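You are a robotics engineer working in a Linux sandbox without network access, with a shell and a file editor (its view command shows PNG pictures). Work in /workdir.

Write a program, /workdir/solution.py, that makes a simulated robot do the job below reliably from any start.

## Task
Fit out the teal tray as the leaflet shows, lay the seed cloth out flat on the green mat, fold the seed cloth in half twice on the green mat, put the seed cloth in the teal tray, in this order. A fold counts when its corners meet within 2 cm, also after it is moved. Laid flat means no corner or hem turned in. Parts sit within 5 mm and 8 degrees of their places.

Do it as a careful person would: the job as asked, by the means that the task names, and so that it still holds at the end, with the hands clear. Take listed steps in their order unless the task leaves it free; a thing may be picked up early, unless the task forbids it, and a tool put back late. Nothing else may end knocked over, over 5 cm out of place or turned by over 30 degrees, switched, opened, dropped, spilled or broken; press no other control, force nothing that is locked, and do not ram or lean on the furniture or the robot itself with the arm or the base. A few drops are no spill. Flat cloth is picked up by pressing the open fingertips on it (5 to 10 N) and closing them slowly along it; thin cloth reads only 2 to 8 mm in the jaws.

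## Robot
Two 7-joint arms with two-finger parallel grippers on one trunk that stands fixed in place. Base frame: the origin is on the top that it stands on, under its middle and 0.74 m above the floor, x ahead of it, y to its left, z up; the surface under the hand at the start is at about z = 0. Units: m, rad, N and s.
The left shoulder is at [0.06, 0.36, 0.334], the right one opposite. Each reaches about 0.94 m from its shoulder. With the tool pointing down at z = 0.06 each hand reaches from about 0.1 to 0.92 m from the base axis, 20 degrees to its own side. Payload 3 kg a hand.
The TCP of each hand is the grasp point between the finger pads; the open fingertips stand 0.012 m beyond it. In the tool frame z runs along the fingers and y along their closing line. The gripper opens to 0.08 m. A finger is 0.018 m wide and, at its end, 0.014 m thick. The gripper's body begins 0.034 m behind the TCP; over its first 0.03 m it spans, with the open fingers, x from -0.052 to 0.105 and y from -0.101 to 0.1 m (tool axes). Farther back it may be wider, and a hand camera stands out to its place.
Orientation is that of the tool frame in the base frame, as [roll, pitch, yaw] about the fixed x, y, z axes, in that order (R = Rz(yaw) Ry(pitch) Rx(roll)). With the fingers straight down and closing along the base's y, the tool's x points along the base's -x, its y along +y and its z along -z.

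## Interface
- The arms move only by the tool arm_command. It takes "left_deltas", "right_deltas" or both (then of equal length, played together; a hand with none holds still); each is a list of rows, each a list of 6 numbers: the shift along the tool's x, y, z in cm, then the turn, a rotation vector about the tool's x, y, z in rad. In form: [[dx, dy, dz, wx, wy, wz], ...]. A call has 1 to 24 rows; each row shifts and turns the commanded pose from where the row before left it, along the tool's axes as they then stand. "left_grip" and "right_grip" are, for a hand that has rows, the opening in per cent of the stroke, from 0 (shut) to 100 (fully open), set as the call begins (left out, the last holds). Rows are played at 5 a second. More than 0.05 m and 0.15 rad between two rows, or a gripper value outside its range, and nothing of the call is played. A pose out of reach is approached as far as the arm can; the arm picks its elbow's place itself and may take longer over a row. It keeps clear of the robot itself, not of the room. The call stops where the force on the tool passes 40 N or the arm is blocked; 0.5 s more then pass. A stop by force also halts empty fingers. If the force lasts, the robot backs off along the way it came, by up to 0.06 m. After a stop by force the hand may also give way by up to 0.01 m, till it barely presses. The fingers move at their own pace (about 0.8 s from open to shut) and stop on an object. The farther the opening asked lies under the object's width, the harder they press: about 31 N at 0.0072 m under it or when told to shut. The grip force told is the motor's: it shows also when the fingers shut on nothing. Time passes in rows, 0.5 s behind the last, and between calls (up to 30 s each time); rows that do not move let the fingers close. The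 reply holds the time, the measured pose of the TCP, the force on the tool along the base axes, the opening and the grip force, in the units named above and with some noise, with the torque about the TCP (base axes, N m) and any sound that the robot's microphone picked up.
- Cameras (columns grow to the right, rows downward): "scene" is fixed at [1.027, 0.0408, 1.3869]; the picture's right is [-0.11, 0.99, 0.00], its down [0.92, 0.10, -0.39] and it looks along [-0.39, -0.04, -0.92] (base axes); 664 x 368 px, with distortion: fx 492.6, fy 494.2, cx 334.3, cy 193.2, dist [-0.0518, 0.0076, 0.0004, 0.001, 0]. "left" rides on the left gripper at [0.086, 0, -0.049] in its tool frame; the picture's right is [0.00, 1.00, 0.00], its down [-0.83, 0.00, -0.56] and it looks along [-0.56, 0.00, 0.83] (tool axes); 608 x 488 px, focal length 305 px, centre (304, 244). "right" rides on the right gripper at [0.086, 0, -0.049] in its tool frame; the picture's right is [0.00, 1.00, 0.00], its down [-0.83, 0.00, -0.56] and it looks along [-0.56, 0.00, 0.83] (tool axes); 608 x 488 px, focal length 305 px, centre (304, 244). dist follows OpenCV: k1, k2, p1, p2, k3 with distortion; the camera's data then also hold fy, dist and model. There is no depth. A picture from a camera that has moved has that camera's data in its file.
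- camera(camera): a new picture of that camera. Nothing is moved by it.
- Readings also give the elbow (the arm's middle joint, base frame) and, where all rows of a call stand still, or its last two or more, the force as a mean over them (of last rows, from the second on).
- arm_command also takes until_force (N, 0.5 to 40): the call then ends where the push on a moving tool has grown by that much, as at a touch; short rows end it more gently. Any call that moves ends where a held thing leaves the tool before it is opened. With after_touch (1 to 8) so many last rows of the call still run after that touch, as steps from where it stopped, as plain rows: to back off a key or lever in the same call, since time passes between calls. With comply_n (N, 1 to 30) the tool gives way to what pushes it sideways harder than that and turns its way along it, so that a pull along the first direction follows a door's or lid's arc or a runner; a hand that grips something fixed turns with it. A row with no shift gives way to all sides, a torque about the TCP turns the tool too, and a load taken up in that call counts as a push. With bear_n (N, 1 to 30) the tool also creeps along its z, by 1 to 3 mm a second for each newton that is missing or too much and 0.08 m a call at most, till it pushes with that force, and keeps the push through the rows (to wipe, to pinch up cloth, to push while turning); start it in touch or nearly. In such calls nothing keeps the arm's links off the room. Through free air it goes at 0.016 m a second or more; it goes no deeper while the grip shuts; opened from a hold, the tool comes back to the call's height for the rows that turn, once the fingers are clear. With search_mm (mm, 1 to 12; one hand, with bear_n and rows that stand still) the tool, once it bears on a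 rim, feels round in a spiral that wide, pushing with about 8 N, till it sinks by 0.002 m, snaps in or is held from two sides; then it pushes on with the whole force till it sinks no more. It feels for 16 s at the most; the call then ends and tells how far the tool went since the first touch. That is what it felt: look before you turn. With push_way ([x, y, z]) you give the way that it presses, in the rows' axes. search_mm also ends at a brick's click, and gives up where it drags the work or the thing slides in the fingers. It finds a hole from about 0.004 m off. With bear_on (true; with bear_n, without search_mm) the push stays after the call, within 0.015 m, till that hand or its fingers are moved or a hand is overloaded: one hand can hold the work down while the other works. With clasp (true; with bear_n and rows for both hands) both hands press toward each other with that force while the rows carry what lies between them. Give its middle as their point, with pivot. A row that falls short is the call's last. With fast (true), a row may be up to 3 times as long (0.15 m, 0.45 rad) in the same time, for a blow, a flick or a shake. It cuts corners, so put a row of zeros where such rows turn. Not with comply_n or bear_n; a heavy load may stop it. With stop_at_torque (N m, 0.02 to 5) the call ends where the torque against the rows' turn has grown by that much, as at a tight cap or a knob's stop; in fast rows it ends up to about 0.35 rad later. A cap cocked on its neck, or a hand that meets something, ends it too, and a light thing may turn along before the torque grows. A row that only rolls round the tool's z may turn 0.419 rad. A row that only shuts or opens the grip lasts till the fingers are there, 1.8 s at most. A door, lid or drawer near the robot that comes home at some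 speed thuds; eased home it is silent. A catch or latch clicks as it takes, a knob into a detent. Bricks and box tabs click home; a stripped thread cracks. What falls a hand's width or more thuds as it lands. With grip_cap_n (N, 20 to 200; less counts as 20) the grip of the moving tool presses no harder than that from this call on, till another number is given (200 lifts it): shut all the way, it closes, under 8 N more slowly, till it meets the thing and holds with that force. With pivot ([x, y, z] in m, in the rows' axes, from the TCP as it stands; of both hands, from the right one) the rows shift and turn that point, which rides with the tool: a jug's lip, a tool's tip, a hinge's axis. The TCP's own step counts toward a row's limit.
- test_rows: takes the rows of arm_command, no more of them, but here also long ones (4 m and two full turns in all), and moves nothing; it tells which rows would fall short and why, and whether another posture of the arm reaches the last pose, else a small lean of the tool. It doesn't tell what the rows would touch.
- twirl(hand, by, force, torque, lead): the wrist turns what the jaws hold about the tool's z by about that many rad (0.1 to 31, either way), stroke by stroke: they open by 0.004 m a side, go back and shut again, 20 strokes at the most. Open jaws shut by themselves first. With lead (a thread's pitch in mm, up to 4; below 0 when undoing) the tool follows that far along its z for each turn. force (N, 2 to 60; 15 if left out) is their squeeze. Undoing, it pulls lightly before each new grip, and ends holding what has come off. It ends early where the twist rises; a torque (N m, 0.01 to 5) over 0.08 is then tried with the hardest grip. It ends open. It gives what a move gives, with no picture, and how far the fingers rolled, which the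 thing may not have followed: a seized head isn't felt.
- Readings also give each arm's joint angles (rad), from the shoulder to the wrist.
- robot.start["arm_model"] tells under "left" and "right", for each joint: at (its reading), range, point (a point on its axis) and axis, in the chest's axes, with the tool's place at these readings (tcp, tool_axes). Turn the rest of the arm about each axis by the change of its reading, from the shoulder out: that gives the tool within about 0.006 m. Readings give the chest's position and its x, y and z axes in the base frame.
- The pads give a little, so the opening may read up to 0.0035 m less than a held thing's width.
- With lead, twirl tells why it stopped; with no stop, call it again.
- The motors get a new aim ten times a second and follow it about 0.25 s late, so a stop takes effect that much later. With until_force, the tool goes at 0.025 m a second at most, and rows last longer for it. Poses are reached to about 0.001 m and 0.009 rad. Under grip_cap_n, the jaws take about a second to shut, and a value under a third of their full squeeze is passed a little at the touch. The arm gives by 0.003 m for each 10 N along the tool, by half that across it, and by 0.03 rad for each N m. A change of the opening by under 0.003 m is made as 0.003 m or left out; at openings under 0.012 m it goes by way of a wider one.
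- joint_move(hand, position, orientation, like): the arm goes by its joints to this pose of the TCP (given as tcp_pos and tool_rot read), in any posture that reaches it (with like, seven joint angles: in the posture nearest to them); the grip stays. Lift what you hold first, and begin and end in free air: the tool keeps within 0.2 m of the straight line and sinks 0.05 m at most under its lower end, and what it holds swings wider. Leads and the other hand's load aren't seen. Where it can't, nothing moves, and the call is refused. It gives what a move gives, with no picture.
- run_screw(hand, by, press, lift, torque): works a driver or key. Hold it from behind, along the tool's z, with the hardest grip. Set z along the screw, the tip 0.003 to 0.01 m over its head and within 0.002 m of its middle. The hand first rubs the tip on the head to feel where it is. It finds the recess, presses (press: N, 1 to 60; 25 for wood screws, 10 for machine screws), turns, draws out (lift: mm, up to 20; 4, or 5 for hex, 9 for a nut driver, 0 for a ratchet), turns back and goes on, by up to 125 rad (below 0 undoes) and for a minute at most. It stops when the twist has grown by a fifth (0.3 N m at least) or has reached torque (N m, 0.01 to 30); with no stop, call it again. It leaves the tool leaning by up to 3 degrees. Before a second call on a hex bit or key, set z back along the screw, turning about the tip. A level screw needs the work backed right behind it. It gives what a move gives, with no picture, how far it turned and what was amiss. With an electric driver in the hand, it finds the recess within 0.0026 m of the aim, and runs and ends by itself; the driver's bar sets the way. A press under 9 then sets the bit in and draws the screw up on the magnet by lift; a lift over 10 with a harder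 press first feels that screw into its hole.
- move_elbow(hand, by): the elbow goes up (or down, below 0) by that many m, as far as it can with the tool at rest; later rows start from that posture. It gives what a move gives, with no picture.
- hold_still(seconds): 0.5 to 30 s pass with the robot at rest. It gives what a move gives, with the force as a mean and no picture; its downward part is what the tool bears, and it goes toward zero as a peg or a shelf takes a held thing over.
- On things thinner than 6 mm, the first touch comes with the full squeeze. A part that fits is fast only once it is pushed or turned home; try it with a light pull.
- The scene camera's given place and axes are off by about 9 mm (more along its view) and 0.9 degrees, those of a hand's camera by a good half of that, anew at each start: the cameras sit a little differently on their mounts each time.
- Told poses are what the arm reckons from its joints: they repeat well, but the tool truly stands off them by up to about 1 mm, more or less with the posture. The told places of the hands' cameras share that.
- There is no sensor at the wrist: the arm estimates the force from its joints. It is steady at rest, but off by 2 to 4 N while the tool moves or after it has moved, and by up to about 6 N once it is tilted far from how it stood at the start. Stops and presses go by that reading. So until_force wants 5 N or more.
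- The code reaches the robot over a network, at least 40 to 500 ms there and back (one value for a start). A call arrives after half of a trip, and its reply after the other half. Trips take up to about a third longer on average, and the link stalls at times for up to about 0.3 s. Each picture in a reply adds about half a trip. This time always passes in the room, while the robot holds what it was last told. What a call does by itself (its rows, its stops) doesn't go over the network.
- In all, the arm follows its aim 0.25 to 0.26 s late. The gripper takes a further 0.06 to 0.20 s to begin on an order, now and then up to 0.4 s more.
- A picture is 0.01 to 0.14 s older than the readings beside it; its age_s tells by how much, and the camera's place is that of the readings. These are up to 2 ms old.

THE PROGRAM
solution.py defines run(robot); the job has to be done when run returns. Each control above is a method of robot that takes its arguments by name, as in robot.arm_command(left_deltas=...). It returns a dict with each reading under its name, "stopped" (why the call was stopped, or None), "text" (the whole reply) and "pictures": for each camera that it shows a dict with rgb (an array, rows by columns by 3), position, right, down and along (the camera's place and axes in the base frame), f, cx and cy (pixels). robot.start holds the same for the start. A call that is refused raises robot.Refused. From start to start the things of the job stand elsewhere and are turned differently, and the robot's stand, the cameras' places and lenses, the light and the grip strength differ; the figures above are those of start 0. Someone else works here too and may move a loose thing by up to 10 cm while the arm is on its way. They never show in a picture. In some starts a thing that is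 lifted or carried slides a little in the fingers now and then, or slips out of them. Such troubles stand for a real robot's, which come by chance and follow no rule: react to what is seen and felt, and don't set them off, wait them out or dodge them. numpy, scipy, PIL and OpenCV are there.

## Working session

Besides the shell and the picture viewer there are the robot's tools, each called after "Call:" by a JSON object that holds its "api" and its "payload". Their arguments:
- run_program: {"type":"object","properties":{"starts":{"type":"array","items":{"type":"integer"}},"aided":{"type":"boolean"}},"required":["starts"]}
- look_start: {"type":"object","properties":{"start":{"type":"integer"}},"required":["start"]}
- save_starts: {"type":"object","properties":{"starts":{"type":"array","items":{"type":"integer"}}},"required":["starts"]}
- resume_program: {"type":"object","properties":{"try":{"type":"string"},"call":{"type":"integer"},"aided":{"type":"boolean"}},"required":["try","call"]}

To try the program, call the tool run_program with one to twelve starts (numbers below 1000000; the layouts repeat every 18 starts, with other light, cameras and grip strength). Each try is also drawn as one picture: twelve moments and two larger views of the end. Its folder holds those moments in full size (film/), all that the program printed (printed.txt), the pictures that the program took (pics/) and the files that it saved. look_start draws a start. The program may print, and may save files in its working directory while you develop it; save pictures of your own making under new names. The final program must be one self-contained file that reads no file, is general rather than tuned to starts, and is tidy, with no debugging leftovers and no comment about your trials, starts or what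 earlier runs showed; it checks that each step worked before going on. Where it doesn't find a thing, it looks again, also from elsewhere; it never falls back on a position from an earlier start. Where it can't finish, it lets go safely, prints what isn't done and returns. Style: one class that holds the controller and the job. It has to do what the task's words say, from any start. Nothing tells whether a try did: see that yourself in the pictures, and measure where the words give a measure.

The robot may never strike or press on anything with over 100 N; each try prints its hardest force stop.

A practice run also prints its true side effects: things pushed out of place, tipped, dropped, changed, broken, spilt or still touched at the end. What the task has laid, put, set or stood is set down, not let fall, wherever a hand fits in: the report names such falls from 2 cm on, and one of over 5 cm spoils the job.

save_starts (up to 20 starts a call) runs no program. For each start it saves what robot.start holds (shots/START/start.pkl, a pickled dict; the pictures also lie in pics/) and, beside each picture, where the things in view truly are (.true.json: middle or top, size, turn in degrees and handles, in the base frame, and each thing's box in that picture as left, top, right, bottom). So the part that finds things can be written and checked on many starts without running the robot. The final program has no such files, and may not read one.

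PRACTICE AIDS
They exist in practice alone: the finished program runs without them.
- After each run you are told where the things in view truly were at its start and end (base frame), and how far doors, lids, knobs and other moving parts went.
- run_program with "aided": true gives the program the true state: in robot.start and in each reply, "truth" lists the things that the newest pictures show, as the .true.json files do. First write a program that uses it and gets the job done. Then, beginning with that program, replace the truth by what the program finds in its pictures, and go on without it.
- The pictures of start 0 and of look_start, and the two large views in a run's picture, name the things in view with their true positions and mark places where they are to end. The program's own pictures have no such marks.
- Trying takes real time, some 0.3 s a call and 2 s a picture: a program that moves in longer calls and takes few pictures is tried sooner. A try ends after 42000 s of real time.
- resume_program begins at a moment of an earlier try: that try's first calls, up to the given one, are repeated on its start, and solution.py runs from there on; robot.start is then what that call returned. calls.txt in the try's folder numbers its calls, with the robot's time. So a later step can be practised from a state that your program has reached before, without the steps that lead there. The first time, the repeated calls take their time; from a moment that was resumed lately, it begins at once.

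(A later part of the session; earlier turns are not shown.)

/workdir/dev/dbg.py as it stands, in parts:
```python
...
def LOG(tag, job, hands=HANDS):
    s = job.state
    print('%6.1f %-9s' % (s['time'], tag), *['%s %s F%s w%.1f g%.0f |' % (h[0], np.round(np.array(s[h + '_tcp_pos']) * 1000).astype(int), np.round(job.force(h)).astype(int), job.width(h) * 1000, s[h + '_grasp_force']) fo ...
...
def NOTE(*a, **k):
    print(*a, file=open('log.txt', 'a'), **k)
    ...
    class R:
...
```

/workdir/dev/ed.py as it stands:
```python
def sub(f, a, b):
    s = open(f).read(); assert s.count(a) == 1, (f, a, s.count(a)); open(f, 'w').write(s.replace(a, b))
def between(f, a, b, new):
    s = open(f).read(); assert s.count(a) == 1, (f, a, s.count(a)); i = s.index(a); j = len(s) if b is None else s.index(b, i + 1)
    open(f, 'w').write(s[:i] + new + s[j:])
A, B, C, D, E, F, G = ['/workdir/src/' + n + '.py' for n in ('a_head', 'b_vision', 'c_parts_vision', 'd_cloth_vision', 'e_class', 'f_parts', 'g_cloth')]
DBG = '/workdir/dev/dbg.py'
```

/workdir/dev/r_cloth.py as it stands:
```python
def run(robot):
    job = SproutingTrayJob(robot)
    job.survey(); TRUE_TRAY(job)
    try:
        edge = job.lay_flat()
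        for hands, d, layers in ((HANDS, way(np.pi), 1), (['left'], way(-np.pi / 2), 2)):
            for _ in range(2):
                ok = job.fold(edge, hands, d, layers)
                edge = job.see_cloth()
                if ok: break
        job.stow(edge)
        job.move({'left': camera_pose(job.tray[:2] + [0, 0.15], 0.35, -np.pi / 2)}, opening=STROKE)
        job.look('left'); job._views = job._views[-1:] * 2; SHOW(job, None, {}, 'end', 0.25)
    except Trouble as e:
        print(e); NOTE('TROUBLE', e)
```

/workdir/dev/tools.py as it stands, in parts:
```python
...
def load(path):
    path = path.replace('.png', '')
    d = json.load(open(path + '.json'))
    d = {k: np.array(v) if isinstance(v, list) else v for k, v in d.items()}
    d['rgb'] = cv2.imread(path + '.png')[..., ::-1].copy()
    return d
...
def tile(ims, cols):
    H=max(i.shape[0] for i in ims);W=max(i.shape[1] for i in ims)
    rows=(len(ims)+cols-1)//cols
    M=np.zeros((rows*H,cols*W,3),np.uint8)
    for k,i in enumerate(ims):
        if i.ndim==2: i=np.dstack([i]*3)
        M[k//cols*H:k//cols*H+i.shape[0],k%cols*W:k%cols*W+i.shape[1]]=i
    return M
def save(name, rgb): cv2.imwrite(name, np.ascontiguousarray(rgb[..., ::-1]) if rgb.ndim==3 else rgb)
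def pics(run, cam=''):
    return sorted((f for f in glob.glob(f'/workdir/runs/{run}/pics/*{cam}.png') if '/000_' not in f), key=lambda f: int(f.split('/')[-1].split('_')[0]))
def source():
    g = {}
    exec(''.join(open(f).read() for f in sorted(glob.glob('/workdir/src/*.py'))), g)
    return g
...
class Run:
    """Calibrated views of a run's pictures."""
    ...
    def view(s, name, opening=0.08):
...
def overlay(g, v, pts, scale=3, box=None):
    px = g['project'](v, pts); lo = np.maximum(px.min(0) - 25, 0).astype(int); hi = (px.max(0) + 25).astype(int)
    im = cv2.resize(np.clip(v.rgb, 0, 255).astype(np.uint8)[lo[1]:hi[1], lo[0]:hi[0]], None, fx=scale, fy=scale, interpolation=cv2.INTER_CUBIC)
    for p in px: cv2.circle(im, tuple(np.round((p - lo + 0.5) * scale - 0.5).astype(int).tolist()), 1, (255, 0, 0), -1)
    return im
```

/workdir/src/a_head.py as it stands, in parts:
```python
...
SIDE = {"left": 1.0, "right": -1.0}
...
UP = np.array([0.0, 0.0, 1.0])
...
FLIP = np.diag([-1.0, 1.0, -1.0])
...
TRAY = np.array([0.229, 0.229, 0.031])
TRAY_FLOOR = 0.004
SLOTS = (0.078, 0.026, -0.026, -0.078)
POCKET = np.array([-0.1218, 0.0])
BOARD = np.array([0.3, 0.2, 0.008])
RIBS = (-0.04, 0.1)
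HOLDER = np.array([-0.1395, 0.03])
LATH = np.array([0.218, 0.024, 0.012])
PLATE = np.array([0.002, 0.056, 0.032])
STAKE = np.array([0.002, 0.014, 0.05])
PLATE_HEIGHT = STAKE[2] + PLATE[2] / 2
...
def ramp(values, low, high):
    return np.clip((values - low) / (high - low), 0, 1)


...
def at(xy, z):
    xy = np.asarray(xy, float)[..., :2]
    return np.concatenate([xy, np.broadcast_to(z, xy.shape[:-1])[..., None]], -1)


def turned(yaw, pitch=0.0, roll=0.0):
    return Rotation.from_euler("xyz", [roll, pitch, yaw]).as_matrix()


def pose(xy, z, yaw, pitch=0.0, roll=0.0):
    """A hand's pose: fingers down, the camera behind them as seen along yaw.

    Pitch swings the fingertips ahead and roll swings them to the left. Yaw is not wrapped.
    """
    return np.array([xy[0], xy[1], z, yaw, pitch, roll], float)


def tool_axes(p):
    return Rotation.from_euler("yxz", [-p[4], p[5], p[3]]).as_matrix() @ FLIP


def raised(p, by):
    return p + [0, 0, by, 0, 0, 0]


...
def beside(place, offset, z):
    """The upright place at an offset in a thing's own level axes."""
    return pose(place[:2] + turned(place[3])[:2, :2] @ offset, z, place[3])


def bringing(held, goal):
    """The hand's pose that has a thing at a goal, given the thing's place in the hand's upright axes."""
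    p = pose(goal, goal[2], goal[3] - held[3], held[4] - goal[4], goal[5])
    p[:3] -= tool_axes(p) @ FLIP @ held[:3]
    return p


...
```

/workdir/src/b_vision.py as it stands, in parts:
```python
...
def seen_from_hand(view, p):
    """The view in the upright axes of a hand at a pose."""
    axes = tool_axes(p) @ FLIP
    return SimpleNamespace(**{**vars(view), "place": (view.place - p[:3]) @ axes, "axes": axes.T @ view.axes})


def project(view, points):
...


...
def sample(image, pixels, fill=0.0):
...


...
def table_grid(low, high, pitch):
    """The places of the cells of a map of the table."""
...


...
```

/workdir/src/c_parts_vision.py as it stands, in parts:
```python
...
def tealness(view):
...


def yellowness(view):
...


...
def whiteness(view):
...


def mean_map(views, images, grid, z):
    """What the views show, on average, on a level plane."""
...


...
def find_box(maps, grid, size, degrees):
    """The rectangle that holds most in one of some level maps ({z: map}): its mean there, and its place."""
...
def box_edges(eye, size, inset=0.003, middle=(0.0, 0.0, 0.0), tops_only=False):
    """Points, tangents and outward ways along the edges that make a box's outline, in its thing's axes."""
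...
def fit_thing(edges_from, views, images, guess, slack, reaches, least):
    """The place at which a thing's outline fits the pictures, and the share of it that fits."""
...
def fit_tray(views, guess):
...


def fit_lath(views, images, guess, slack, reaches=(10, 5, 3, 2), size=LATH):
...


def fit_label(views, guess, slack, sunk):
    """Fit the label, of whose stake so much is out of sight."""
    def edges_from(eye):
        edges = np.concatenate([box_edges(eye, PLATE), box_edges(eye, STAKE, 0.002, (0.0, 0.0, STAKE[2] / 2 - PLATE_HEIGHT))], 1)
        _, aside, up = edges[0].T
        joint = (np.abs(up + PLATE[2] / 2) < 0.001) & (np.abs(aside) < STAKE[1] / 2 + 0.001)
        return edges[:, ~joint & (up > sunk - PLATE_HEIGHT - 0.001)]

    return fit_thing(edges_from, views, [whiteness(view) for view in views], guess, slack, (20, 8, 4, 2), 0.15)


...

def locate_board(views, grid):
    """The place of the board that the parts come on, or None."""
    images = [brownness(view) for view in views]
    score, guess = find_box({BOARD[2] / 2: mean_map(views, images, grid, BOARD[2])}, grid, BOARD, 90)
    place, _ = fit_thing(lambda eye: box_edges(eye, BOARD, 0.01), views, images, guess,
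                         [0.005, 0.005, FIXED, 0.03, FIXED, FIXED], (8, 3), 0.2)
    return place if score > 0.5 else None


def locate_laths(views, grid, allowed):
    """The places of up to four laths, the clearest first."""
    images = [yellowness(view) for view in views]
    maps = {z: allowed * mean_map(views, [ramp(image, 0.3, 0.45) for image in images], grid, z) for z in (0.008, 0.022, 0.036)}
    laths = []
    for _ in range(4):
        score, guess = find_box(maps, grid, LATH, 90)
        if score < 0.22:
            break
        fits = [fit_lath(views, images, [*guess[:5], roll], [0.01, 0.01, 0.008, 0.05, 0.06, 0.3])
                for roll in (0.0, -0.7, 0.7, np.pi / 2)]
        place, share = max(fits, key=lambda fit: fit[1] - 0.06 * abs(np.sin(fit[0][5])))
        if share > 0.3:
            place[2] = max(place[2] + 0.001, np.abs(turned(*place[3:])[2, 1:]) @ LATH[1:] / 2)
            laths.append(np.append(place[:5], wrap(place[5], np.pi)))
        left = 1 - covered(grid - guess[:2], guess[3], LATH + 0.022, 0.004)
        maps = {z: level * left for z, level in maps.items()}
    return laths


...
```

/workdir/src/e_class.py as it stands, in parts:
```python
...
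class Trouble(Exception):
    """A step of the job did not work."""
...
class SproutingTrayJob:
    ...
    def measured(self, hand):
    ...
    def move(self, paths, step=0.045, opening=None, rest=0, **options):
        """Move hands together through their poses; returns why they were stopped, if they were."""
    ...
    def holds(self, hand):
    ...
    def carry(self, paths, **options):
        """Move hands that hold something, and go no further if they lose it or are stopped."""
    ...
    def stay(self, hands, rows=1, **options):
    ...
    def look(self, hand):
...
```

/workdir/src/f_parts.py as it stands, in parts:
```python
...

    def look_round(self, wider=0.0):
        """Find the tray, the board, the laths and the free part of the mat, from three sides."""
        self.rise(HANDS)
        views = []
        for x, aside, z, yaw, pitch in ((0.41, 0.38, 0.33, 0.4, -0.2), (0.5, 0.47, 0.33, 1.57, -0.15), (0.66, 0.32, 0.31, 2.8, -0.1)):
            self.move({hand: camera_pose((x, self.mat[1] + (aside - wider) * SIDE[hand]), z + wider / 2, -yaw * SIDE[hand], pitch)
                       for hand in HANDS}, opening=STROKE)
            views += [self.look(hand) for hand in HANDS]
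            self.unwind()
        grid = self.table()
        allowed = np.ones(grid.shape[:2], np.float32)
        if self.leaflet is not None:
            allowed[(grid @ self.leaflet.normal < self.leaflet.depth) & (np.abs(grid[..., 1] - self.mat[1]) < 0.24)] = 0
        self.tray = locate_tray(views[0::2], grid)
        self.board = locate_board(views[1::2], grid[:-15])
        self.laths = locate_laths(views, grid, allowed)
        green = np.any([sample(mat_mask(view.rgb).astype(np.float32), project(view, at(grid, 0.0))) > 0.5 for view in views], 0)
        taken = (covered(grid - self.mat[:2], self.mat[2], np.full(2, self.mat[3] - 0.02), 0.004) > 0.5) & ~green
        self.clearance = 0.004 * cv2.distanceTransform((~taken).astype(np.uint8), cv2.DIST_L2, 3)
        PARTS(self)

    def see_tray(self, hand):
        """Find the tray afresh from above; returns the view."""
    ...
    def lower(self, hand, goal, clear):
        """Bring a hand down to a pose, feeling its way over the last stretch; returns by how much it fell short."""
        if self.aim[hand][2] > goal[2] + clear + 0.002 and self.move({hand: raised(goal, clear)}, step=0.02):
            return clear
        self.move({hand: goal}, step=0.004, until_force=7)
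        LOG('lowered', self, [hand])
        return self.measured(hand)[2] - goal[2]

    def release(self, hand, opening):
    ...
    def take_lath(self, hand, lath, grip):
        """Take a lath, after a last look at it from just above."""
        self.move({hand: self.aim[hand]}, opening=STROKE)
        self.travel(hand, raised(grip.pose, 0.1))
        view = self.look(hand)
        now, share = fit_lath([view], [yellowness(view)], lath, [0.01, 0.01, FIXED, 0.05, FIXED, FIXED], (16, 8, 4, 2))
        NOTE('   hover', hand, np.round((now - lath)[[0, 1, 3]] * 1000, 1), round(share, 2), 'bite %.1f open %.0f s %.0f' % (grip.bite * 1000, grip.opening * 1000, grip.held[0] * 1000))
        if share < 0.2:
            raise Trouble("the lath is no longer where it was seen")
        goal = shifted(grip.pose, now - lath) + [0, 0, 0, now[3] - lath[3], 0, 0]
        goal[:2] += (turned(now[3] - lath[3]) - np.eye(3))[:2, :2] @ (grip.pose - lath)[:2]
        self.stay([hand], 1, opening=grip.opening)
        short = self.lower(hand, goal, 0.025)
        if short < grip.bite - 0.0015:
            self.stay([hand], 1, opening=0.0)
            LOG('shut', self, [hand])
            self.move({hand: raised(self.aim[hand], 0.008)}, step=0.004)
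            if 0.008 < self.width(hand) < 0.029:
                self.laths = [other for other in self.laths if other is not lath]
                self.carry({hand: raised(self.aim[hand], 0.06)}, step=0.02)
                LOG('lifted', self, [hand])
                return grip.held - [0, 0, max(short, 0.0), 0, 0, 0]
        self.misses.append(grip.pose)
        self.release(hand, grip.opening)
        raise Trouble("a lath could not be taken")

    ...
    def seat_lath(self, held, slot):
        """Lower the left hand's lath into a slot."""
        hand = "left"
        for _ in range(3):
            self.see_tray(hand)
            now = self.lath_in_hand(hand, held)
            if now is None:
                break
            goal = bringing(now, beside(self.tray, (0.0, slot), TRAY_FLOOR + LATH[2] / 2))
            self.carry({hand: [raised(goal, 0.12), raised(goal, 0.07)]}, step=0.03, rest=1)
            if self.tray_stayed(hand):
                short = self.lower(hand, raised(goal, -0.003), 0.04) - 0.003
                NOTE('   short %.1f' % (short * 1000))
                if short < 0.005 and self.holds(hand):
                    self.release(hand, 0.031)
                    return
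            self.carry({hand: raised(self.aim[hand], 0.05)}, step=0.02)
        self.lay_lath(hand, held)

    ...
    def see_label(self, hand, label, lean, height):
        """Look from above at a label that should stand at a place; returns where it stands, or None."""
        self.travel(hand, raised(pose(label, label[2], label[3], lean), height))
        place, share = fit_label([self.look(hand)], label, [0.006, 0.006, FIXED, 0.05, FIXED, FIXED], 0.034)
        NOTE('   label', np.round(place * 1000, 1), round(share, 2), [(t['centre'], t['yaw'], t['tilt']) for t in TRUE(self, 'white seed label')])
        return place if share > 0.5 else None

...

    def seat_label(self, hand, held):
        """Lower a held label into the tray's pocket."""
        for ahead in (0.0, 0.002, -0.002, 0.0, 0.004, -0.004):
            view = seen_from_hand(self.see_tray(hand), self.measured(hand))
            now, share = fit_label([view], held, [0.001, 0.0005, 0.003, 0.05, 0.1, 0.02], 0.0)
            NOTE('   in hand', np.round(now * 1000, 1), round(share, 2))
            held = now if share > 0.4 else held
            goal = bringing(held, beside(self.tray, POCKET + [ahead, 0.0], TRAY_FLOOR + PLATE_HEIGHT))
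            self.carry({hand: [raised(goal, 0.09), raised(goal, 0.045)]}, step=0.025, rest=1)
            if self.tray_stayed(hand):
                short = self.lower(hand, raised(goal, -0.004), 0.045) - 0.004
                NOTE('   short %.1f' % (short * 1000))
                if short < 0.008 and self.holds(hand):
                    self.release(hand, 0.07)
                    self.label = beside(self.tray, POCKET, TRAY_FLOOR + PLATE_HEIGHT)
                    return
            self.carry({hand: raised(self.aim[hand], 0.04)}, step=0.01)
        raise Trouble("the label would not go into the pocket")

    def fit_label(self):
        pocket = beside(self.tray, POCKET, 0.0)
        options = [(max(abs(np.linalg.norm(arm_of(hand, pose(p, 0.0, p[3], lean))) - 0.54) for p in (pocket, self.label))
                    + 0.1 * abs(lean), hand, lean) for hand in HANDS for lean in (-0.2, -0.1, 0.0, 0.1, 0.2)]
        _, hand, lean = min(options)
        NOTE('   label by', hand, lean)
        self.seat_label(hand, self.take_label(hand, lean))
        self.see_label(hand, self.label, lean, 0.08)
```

```bash
cd /workdir; cat > dev/t_pk2.py <<'E'
import sys,time; sys.path.insert(0,'/workdir/dev')
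from tools import *
g=source(); globals().update({k:v for k,v in g.items() if not k.startswith('__')})
ims=[]
for s,c,lean in ((0,'left',-0.1),(4,'left',-0.1),(5,'right',-0.2),(7,'right',-0.2),(10,'left',-0.1)):
    run=f'033_start{s}'; R=Run(run,g)
    print(s,{h:np.round(m*1000,1).tolist() for h,m in R.mounts.items()},np.round(R.mat,4))
    fs=[f for f in pics(run,c)[-16:] if 0.14<load(f)['position'][2]<0.205 and load(f)['position'][1]>0.15]
    v=R.view(fs[0],0.056); h=seen_from_hand(v,v.tcp)
    place=pose((0,0),-0.005,0,lean); eye=(h.place-place[:3])@turned(*place[3:])
    e=np.concatenate([box_edges(eye,PLATE),box_edges(eye,STAKE,0.002,(0,0,STAKE[2]/2-PLATE_HEIGHT))],1)
    ims.append(overlay(g,h,e[0]@turned(*place[3:]).T+place[:3],2))
save('v/a.png',tile(ims,3))
E
python3 dev/t_pk2.py
```

```text
0 {'left': [-2.2, -0.2, 1.6, 5.5, -8.4, 15.4], 'right': [-2.2, 0.9, -5.4, -5.0, 0.4, 6.7]} [ 0.5093  0.0048 -0.0033  0.3773]
4 {'left': [2.7, 3.5, 3.4, 1.6, -0.1, -3.0], 'right': [0.9, -0.9, -8.3, 8.1, 4.3, -2.6]} [0.5098 0.0553 0.0011 0.3793]
5 {'left': [-2.5, 6.4, -4.8, -10.3, 10.6, -0.4], 'right': [6.0, 3.6, -2.2, -3.0, 0.5, 5.8]} [ 0.5094 -0.0951  0.0014  0.3794]
7 {'left': [0.9, -0.5, 11.3, -2.8, -11.2, 5.7], 'right': [-2.7, 1.1, 3.1, -4.2, -3.4, 1.2]} [ 0.5099 -0.0959 -0.0012  0.3792]
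10 {'left': [2.6, -1.5, 13.1, 2.6, 5.1, -0.9], 'right': [5.5, 2.1, 0.9, -1.3, -4.5, -15.3]} [0.5101 0.0551 0.     0.3786]
```

View /workdir/v/a.png

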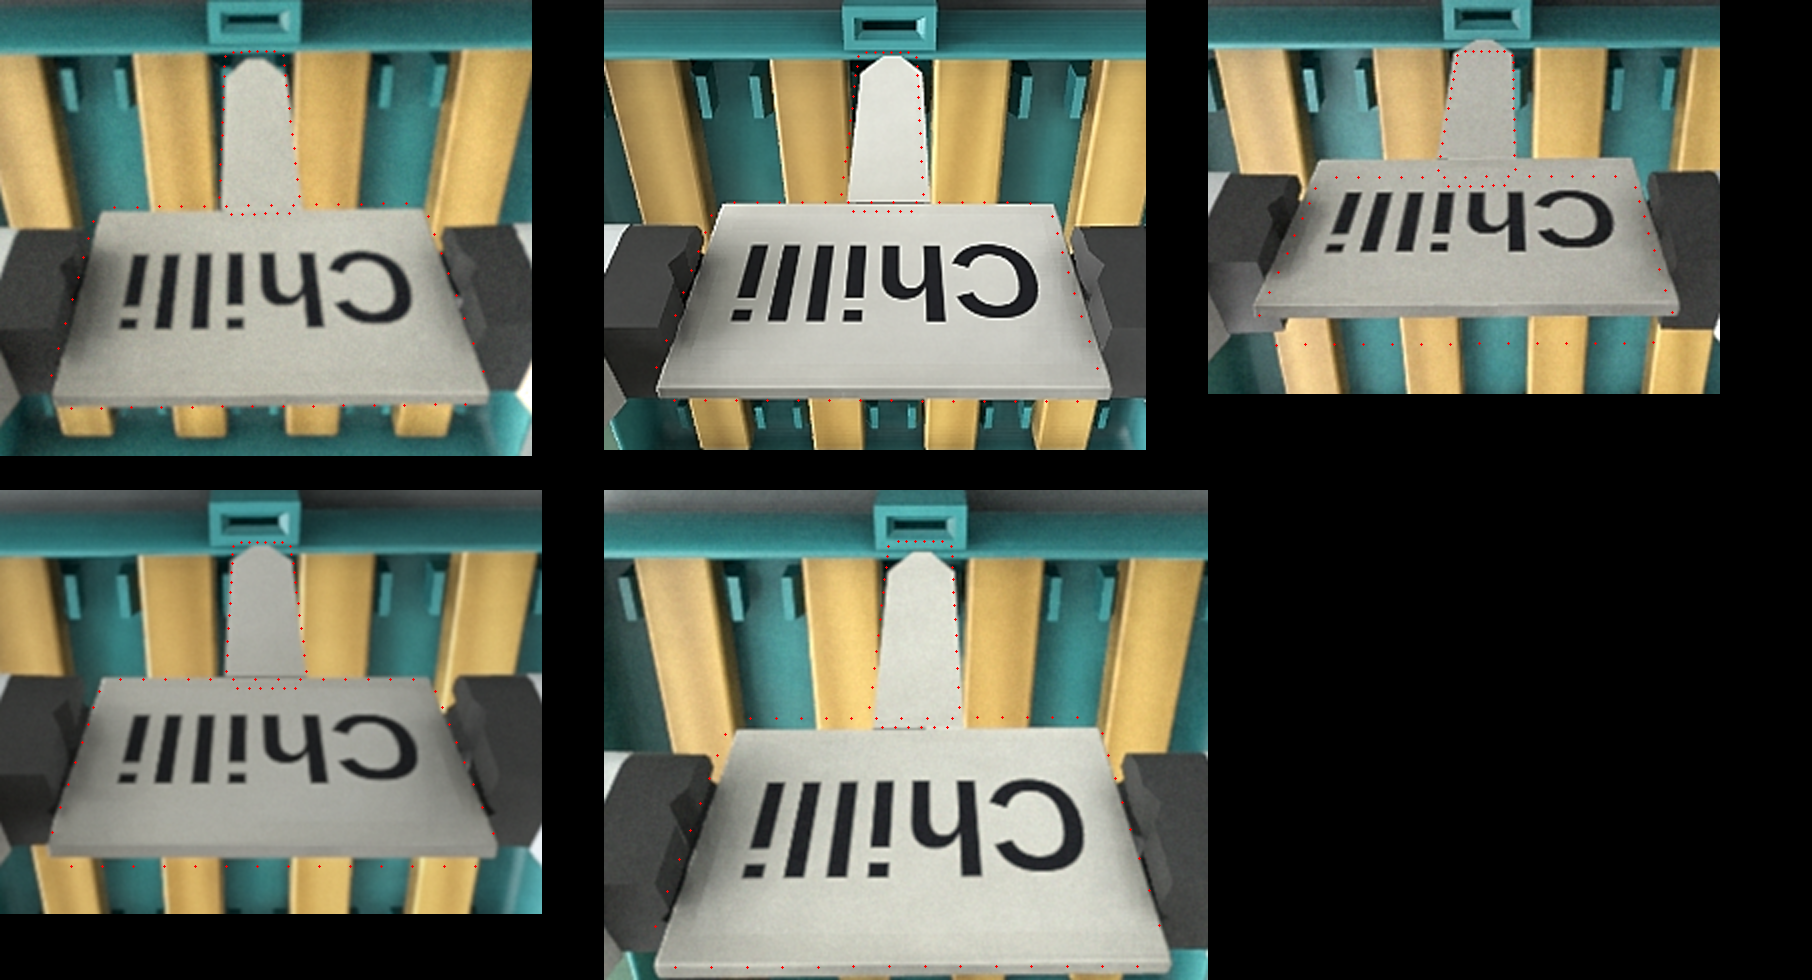

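```bash
cd /workdir; python3 - <<'P'
import sys; sys.path.insert(0,'dev')
from ed import *
sub(A, "POCKET = np.array([-0.1218, 0.0])\n", "POCKET = np.array([-0.1218, 0.0])\nPOCKET_FLOOR = 0.012\nPOCKET_THROAT = 0.0295\n")
between(C, 'def fit_label(views', 'def locate_board', '''def fit_label(view, guess, slack, sunk):
    """Fit the label, of whose pointed stake so much is out of sight."""
    def edges_from(eye):
        edges = np.concatenate([box_edges(eye, PLATE), box_edges(eye, STAKE, 0.002, (0.0, 0.0, STAKE[2] / 2 - PLATE_HEIGHT))], 1)
        aside, up = np.abs(edges[0, :, 1]), edges[0, :, 2] + PLATE_HEIGHT
        joint = (np.abs(up - STAKE[2]) < 0.001) & (aside < STAKE[1] / 2 + 0.001)
        edges[0, up < 0.001, 1] *= 0.3
        return edges[:, ~joint & (np.abs(up - 0.004) > 0.003) & (up > sunk - 0.001)]

    return fit_thing(edges_from, [view], [whiteness(view)], guess, slack, (14, 7, 4, 2), 0.15)


def locate_tray(views, grid):
    """The tray's place, or None."""
    votes = [np.where(yellowness(view) > 0.3, np.nan, 2 * ramp(tealness(view), 0.2, 0.5) - 1) for view in views]
    score, guess = find_box({TRAY[2] / 2: mean_map(views, votes, grid, 0.025)}, grid, TRAY, 45)
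    place, share = fit_tray(views, guess)
    return place if score > 0.15 and share > 0.4 else None


def locate_pocket(view, tray):
    """The middle of the pocket's dark slot, or None if it is not about where the tray has it."""
    cells = table_grid((-0.0065, -0.0125), (0.0065, 0.0125), 0.00025)
    spots = tray[:2] + (POCKET + cells) @ turned(tray[3])[:2, :2].T
    green = sample(np.ascontiguousarray(view.rgb[..., 1]), project(view, at(spots, POCKET_THROAT)))
    light = cv2.blur(green, (57, 11))[5:-5, 28:-28]
    if light.min() > 0.6 * np.median(green):
        return None
    return spots[5:-5, 28:-28].reshape(-1, 2)[light.argmin()]


''')
sub(C, 'def locate_laths(views, grid, allowed):\n    """The places of up to four laths, the clearest first."""', 'def locate_laths(views, grid, allowed, seats):\n    """The places of up to four laths, the clearest first; seats are places where they may well be."""')
sub(C, '''        fits = [fit_lath(views, images, [*guess[:5], roll], [0.01, 0.01, 0.008, 0.05, 0.06, 0.3])
                for roll in (0.0, -0.7, 0.7, np.pi / 2)]
''', '''        fits = [fit_lath(views, images, seat, [0.003, 0.003, 0.002, 0.02, 0.02, 0.1], (5, 3, 2))
                for seat in seats if np.linalg.norm((seat - guess)[:2]) < 0.02]
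        if not fits or fits[0][1] < 0.5:
            fits += [fit_lath(views, images, [*guess[:5], roll], [0.01, 0.01, 0.008, 0.05, 0.06, 0.3])
                     for roll in (0.0, -0.7, 0.7, np.pi / 2)]
''')
sub(F, "self.laths = locate_laths(views, grid, allowed)", "self.laths = locate_laths(views, grid, allowed, [] if self.tray is None else [self.seat(slot) for slot in SLOTS])")
sub(F, "    def look_round(self", '''    def seat(self, slot):
        return beside(self.tray, (0.0, slot), TRAY_FLOOR + LATH[2] / 2)

    def look_round(self''')
sub(F, "goal = bringing(now, beside(self.tray, (0.0, slot), TRAY_FLOOR + LATH[2] / 2))", "goal = bringing(now, self.seat(slot))")
sub(F, "(0.66, 0.32, 0.31, 2.8, -0.1)", "(0.66, 0.25, 0.31, 2.8, -0.1)")
sub(F, "(aside - wider) * SIDE[hand]", "max(aside - wider, 0.25) * SIDE[hand]")
sub(F, "        if share < 0.2:\n", "        if share < 0.25 or np.linalg.norm((now - lath)[:2]) > 0.025:\n")
sub(F, '''        self.move({hand: goal}, step=0.004, until_force=7)
''', '''        for _ in range(2):
            self.move({hand: goal}, step=0.004, until_force=7)
            if self.measured(hand)[2] - goal[2] < 0.006:
                break
''')
sub(F, "fit_label([self.look(hand)], label,", "fit_label(self.look(hand), label,")
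between(F, '    def seat_label(self', '    def fit_label(self', '''    def seat_label(self, hand, held):
        """Lower a held label into the tray's pocket."""
        for _ in range(5):
            self.see_tray(hand)
            seat = beside(self.tray, POCKET, POCKET_FLOOR + PLATE_HEIGHT)
            self.carry({hand: [raised(bringing(held, seat), z) for z in (0.09, 0.042)]}, step=0.025, rest=1)
            view = self.look(hand)
            now, share = fit_label(seen_from_hand(view, self.measured(hand)), held, [0.002, 0.001, 0.002, 0.05, 0.1, 0.02], 0.0)
            pocket = locate_pocket(view, self.tray)
            NOTE('   in hand', np.round(now * 1000, 1).tolist(), round(share, 2), None if pocket is None else np.round((pocket - seat[:2]) * 1000, 1))
            held = now if share > 0.5 else held
            if pocket is not None:
                seat[:2] = pocket
                goal = bringing(held, seat)
                self.carry({hand: raised(goal, 0.032)}, step=0.005, rest=1)
                if self.lower(hand, raised(goal, -0.005), 0.04) > 0.012:
                    self.stay([hand], 3, bear_n=12, search_mm=4, push_way=(-UP @ tool_axes(goal)).tolist())
                    LOG('searched', self, [hand]); NOTE(self.state['text'][-300:])
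                    self.lower(hand, pose(self.aim[hand], goal[2] - 0.005, *goal[3:]), 0.04)
                NOTE('   short %.1f' % ((self.measured(hand)[2] - goal[2]) * 1000))
                if abs(self.measured(hand)[2] - goal[2]) < 0.0042 and self.holds(hand):
                    self.stay([hand], 10, bear_n=25); LOG('pushed', self, [hand])
                    self.release(hand, 0.07)
                    self.label = seat
                    return
            self.carry({hand: raised(self.aim[hand], 0.04)}, step=0.01)
        raise Trouble("the label would not go into the pocket")

''')
P
cat > dev/t_pk3.py <<'E'
import sys,time; sys.path.insert(0,'/workdir/dev')
from tools import *
g=source(); globals().update({k:v for k,v in g.items() if not k.startswith('__')})
for s,c,lean,tr in ((0,'left',-0.1,(0.519,0.326,3.5)),(4,'left',-0.1,(0.5275,0.3715,3.9)),(5,'right',-0.2,(0.5145,0.224,-6.8)),(7,'right',-0.2,(0.5145,0.232,-2.2)),(10,'left',-0.1,(0.54,0.38,0))):
    run=f'033_start{s}'; R=Run(run,g); tray=pose(tr[:2],0.0155,np.radians(tr[2]))
    for f in [f for f in pics(run,c)[-16:] if 0.14<load(f)['position'][2]<0.205 and load(f)['position'][1]>0.15 and 'x']:
        v=R.view(f,0.056); h=seen_from_hand(v,v.tcp)
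        now,share=fit_label(h,pose((0,0),-0.004,0,lean),[0.002,0.001,0.002,0.05,0.1,0.02],0.0)
        p=locate_pocket(v,tray)
        tip=v.tcp[:3]+tool_axes(v.tcp)@FLIP@(now[:3]+turned(*now[3:])@[0,0,-PLATE_HEIGHT])
        print(s,np.round(now*1000,1).tolist(),round(share,2),None if p is None else (np.round((p-beside(tray,POCKET,0)[:2])*1000,1), 'tip-pocket',np.round((tip[:2]-p)*1000,1), round(tip[2]*1000,1)))
# trays with four laths
for s in (3,5,0):
    R=Run(f'033_start{s}',g); grid=table_grid((0.16,-0.6),(0.78,0.6),0.004)
    for f in pics(f'033_start{s}','left')[-8:]:
        v=R.view(f,0.08); p=locate_tray([v],grid); print(s,f[-12:],np.round(v.place,2),None if p is None else np.round(p[[0,1,3]]*1000,1))
E
python3 dev/t_pk3.py
```

```text
0 [1.7, 0.3, -5.6, -7.2, -109.1, -2.4] 0.91 (array([ 0.8, -1.2]), 'tip-pocket', array([0.7, 0.4]), np.float64(49.8))
0 [1.9, 0.2, -5.7, -7.6, -104.4, -2.0] 0.92 (array([ 0.6, -1. ]), 'tip-pocket', array([2.5, 0.2]), np.float64(48.6))
0 [1.7, 0.2, -5.6, -8.1, -103.9, -2.4] 0.89 (array([ 0.6, -1. ]), 'tip-pocket', array([-2.2,  0.1]), np.float64(49.0))
4 [0.2, 0.9, -5.2, -0.5, -109.9, -0.1] 0.98 (array([0.7, 0.3]), 'tip-pocket', array([-1.5,  0.8]), np.float64(50.2))
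4 [0.1, 0.9, -5.1, 1.9, -109.8, 0.3] 0.97 (array([-0.8,  0.4]), 'tip-pocket', array([1. , 1.6]), np.float64(48.9))
4 [0.1, 0.9, -5.1, 2.1, -107.4, 0.3] 0.98 (array([-0.5,  0.5]), 'tip-pocket', array([-2.1,  1.1]), np.float64(49.3))
4 [0.2, 0.9, -5.1, 0.7, -107.1, -0.7] 0.98 (array([-0.3,  0.5]), 'tip-pocket', array([-1. ,  0.6]), np.float64(49.2))
5 [-2.6, 0.1, -7.1, -2.8, -202.5, -4.7] 0.94 (array([-0.4,  0.6]), 'tip-pocket', array([-2.6,  0.5]), np.float64(52.9))
5 [-2.7, 0.1, -7.0, -2.6, -204.5, -4.6] 0.95 (array([-0.2,  0.5]), 'tip-pocket', array([1.4, 0.2]), np.float64(48.5))
5 [-2.5, 0.2, -7.2, -2.3, -196.0, -3.0] 0.94 (array([0.3, 0.2]), 'tip-pocket', array([-3.1, -1.4]), np.float64(48.2))
5 [-2.6, 0.1, -7.0, -3.2, -203.3, -4.7] 0.95 (array([-0.9, -0.9]), 'tip-pocket', array([-0.5,  0.5]), np.float64(48.1))
5 [-2.7, 0.1, -7.0, -2.1, -202.9, -4.2] 0.95 (array([-0.9, -1.2]), 'tip-pocket', array([4.1, 0.5]), np.float64(48.5))
5 [-2.8, 0.1, -6.9, -0.6, -202.1, -2.8] 0.97 (array([-0.6, -0.9]), 'tip-pocket', array([-4.5,  0.8]), np.float64(49.0))
7 [0.3, -0.2, -5.9, -1.9, -216.3, -4.9] 0.92 (array([-0.3, -1.5]), 'tip-pocket', array([-3.1,  1.8]), np.float64(52.5))
7 [0.4, -0.2, -5.9, -1.1, -222.3, -2.5] 0.97 (array([-1.3, -0.5]), 'tip-pocket', array([2.1, 0.2]), np.float64(48.9))
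7 [0.3, -0.2, -5.9, -0.8, -220.7, -2.9] 0.94 (array([-1. , -0.7]), 'tip-pocket', array([-0.7,  0.6]), np.float64(50.0))
7 [0.3, -0.2, -5.9, -2.0, -220.8, -3.4] 0.95 (array([-0.8, -0.5]), 'tip-pocket', array([-1. ,  0.6]), np.float64(49.7))
10 [2.2, 0.5, -4.9, 4.9, -108.6, -3.2] 0.98 (array([0. , 0.3]), 'tip-pocket', array([-7. ,  1.2]), np.float64(60.4))
10 [2.2, 0.5, -4.7, 1.8, -103.4, -3.0] 1.0 (array([-0.2,  0.3]), 'tip-pocket', array([-4.8,  0. ]), np.float64(61.2))
10 [2.2, 0.6, -4.7, 0.8, -98.7, -2.9] 1.0 (array([0., 0.]), 'tip-pocket', array([-9.2,  0.4]), np.float64(60.2))
3 257_left.png [0.5  0.34 0.4 ] [ 557.5  324.6 -213.5]
3 261_left.png [0.66 0.19 0.38] [ 557.8  324.2 -212. ]
3 267_left.png [ 0.31 -0.23  0.22] None
3 269_left.png [ 0.31 -0.24  0.18] None
3 276_left.png [0.5  0.34 0.27] [ 558.5  323.8 -210. ]
3 278_left.png [0.5  0.34 0.37] [ 558.2  323.9 -212.2]
3 280_left.png [0.5  0.34 0.3 ] [ 558.5  323.7 -210.2]
3 282_left.png [0.69 0.32 0.3 ] [ 559.  324. -213.]
5 245_left.png [0.41 0.21 0.37] [ 513.5  223.7 -119.2]
5 248_left.png [0.5  0.3  0.37] [ 514.   225.  -119.7]
5 251_left.png [0.65 0.16 0.35] [ 513.3  224.8 -119.8]
5 257_left.png [0.41 0.15 0.18] [ 514.3  224.1 -114.5]
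5 267_left.png [0.41 0.14 0.41] [ 513.3  225.2 -120.9]
5 270_left.png [0.49 0.23 0.41] [ 513.8  224.7 -121.4]
5 275_left.png [0.66 0.09 0.39] [ 512.9  225.1 -120.1]
5 346_left.png [0.64 0.22 0.31] [ 512.9  223.7 -114.3]
0 280_left.png [0.46 0.32 0.27] [519.9 325.7  60.9]
0 282_left.png [0.32 0.31 0.18] None
0 288_left.png [0.46 0.32 0.27] [519.8 325.8  61. ]
0 290_left.png [0.32 0.31 0.18] None
0 295_left.png [0.46 0.32 0.27] [519.8 325.6  60.2]
0 297_left.png [0.31 0.31 0.18] None
0 303_left.png [0.32 0.31 0.2 ] [516.6 324.9  58.9]
0 307_left.png [0.65 0.33 0.3 ] [518.9 326.   58.5]
```

```bash
cd /workdir && wc -l src/*.py dev/*.py && cat dev/build.sh && cat src/a_head.py
```

```text
   145 src/a_head.py
   167 src/b_vision.py
   160 src/c_parts_vision.py
   152 src/d_cloth_vision.py
   205 src/e_class.py
   321 src/f_parts.py
   274 src/g_cloth.py
    52 dev/base.py
   105 dev/dbg.py
    22 dev/e1.py
    23 dev/e2.py
    18 dev/e3.py
    22 dev/e4.py
     7 dev/ed.py
    13 dev/mont.py
    16 dev/r_cloth.py
     5 dev/r_flat.py
    13 dev/r_parts.py
    17 dev/t_cal.py
    20 dev/t_cl.py
    18 dev/t_hand.py
    14 dev/t_label.py
    24 dev/t_pair.py
    22 dev/t_parts.py
    13 dev/t_pk.py
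    13 dev/t_pk2.py
    16 dev/t_pk3.py
    26 dev/t_size.py
    56 dev/tools.py
    28 dev/x1.py
    28 dev/x2.py
    12 dev/x3.py
    45 dev/x4.py
    46 dev/x5.py
    22 dev/x6.py
    60 dev/x7.py
    52 dev/x8.py
    47 dev/x9.py
    21 dev/y1.py
  2320 total
#!/bin/bash
# build.sh runner [show.pkl]
cd /workdir; cat src/*.py dev/dbg.py > solution.py
if [ -n "$2" ]; then python3 - "$2" >> solution.py <<'P'
import sys,pickle,base64
d=pickle.load(open(sys.argv[1],'rb')); d.pop('edge',None)
print('_STATE = %r'%base64.b64encode(pickle.dumps(d)))
P
fi
cat dev/$1.py >> solution.py; python3 -m py_compile solution.py; date
"""Fit out the sprouting tray, lay the seed cloth flat, fold it twice and put it in the tray."""
from itertools import combinations, product
from types import SimpleNamespace

import cv2
import numpy as np
from scipy.optimize import least_squares
from scipy.spatial.transform import Rotation

HANDS = ("left", "right")
SIDE = {"left": 1.0, "right": -1.0}
OTHER = {"left": "right", "right": "left"}
UP = np.array([0.0, 0.0, 1.0])

# The hand, in its tool frame (m).
TIP = 0.012
STROKE = 0.08
CAMERA_MOUNT = np.array([0.086, 0.0, -0.049])
FLIP = np.diag([-1.0, 1.0, -1.0])
HAND_BOXES = (((-0.034, -0.101, -0.12), (0.034, 0.101, -0.034)),
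              ((-0.052, -0.025, -0.12), (0.105, 0.025, -0.034)))
REACH = 0.79
SAFE_HEIGHT = 0.17

# The things of the job (m).
CLOTH = 0.313
LAYER = 0.0012
TRAY = np.array([0.229, 0.229, 0.031])
TRAY_FLOOR = 0.004
SLOTS = (0.078, 0.026, -0.026, -0.078)
POCKET = np.array([-0.1218, 0.0])
POCKET_FLOOR = 0.012
POCKET_THROAT = 0.0295
BOARD = np.array([0.3, 0.2, 0.008])
RIBS = (-0.04, 0.1)
HOLDER = np.array([-0.1395, 0.03])
LATH = np.array([0.218, 0.024, 0.012])
PLATE = np.array([0.002, 0.056, 0.032])
STAKE = np.array([0.002, 0.014, 0.05])
PLATE_HEIGHT = STAKE[2] + PLATE[2] / 2

# A pinch across a hem: how far inside it the inner fingertip stands, and the opening (m).
HEM_DEPTH = 0.034
HEM_OPENING = 0.044

# The mat's colour as log(G/R), log(G/B); every picture is balanced to it.
MAT_CHROMA = np.array([0.27, 0.16])


# ---------------------------------------------------------------- geometry

def unit(v):
    v = np.asarray(v, float)
    return v / np.maximum(np.linalg.norm(v, axis=-1, keepdims=True), 1e-12)


def wrap(angle, period=2 * np.pi):
    return (angle + period / 2) % period - period / 2


def ramp(values, low, high):
    return np.clip((values - low) / (high - low), 0, 1)


def heading(v):
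    return float(np.arctan2(v[1], v[0]))


def way(angle):
    return np.array([np.cos(angle), np.sin(angle)])


def cross(a, b):
    return a[..., 0] * b[..., 1] - a[..., 1] * b[..., 0]


def at(xy, z):
    xy = np.asarray(xy, float)[..., :2]
    return np.concatenate([xy, np.broadcast_to(z, xy.shape[:-1])[..., None]], -1)


def turned(yaw, pitch=0.0, roll=0.0):
    return Rotation.from_euler("xyz", [roll, pitch, yaw]).as_matrix()


def pose(xy, z, yaw, pitch=0.0, roll=0.0):
    """A hand's pose: fingers down, the camera behind them as seen along yaw.

    Pitch swings the fingertips ahead and roll swings them to the left. Yaw is not wrapped.
    """
    return np.array([xy[0], xy[1], z, yaw, pitch, roll], float)


def tool_axes(p):
    return Rotation.from_euler("yxz", [-p[4], p[5], p[3]]).as_matrix() @ FLIP


def raised(p, by):
    return p + [0, 0, by, 0, 0, 0]


def shifted(p, by):
    return p + [by[0], by[1], 0, 0, 0, 0]


def left_of(v):
    return np.array([-v[1], v[0]])


def beside(place, offset, z):
    """The upright place at an offset in a thing's own level axes."""
    return pose(place[:2] + turned(place[3])[:2, :2] @ offset, z, place[3])


def bringing(held, goal):
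    """The hand's pose that has a thing at a goal, given the thing's place in the hand's upright axes."""
    p = pose(goal, goal[2], goal[3] - held[3], held[4] - goal[4], goal[5])
    p[:3] -= tool_axes(p) @ FLIP @ held[:3]
    return p


def camera_pose(xy, z, yaw, pitch=0.0, roll=0.0):
    """The pose that puts a hand's camera at a point."""
    p = pose(xy, z, yaw, pitch, roll)
    p[:3] -= tool_axes(p) @ CAMERA_MOUNT
    return p


def outline(corners, spacing, inset=0.0):
    """Points along a level polygon (anticlockwise), with their tangents and outward normals."""
    points, tangents = [], []
    for a, b in zip(corners, np.roll(corners, -1, 0)):
        length = np.linalg.norm(b - a)
        steps = np.linspace(inset, length - inset, spacing)[:, None]
        points.append(a + steps * unit(b - a))
        tangents.append(np.tile(unit(b - a), (spacing, 1)))
    tangents = np.vstack(tangents)
    return np.vstack(points), tangents, np.cross(tangents, UP)


def rectangle(centre, yaw, length, width, z=0.0):
    signs = np.array([[-1, -1], [1, -1], [1, 1], [-1, 1]])
    return at(np.asarray(centre)[:2] + (signs * [length / 2, width / 2]) @ turned(yaw)[:2, :2].T, z)
```

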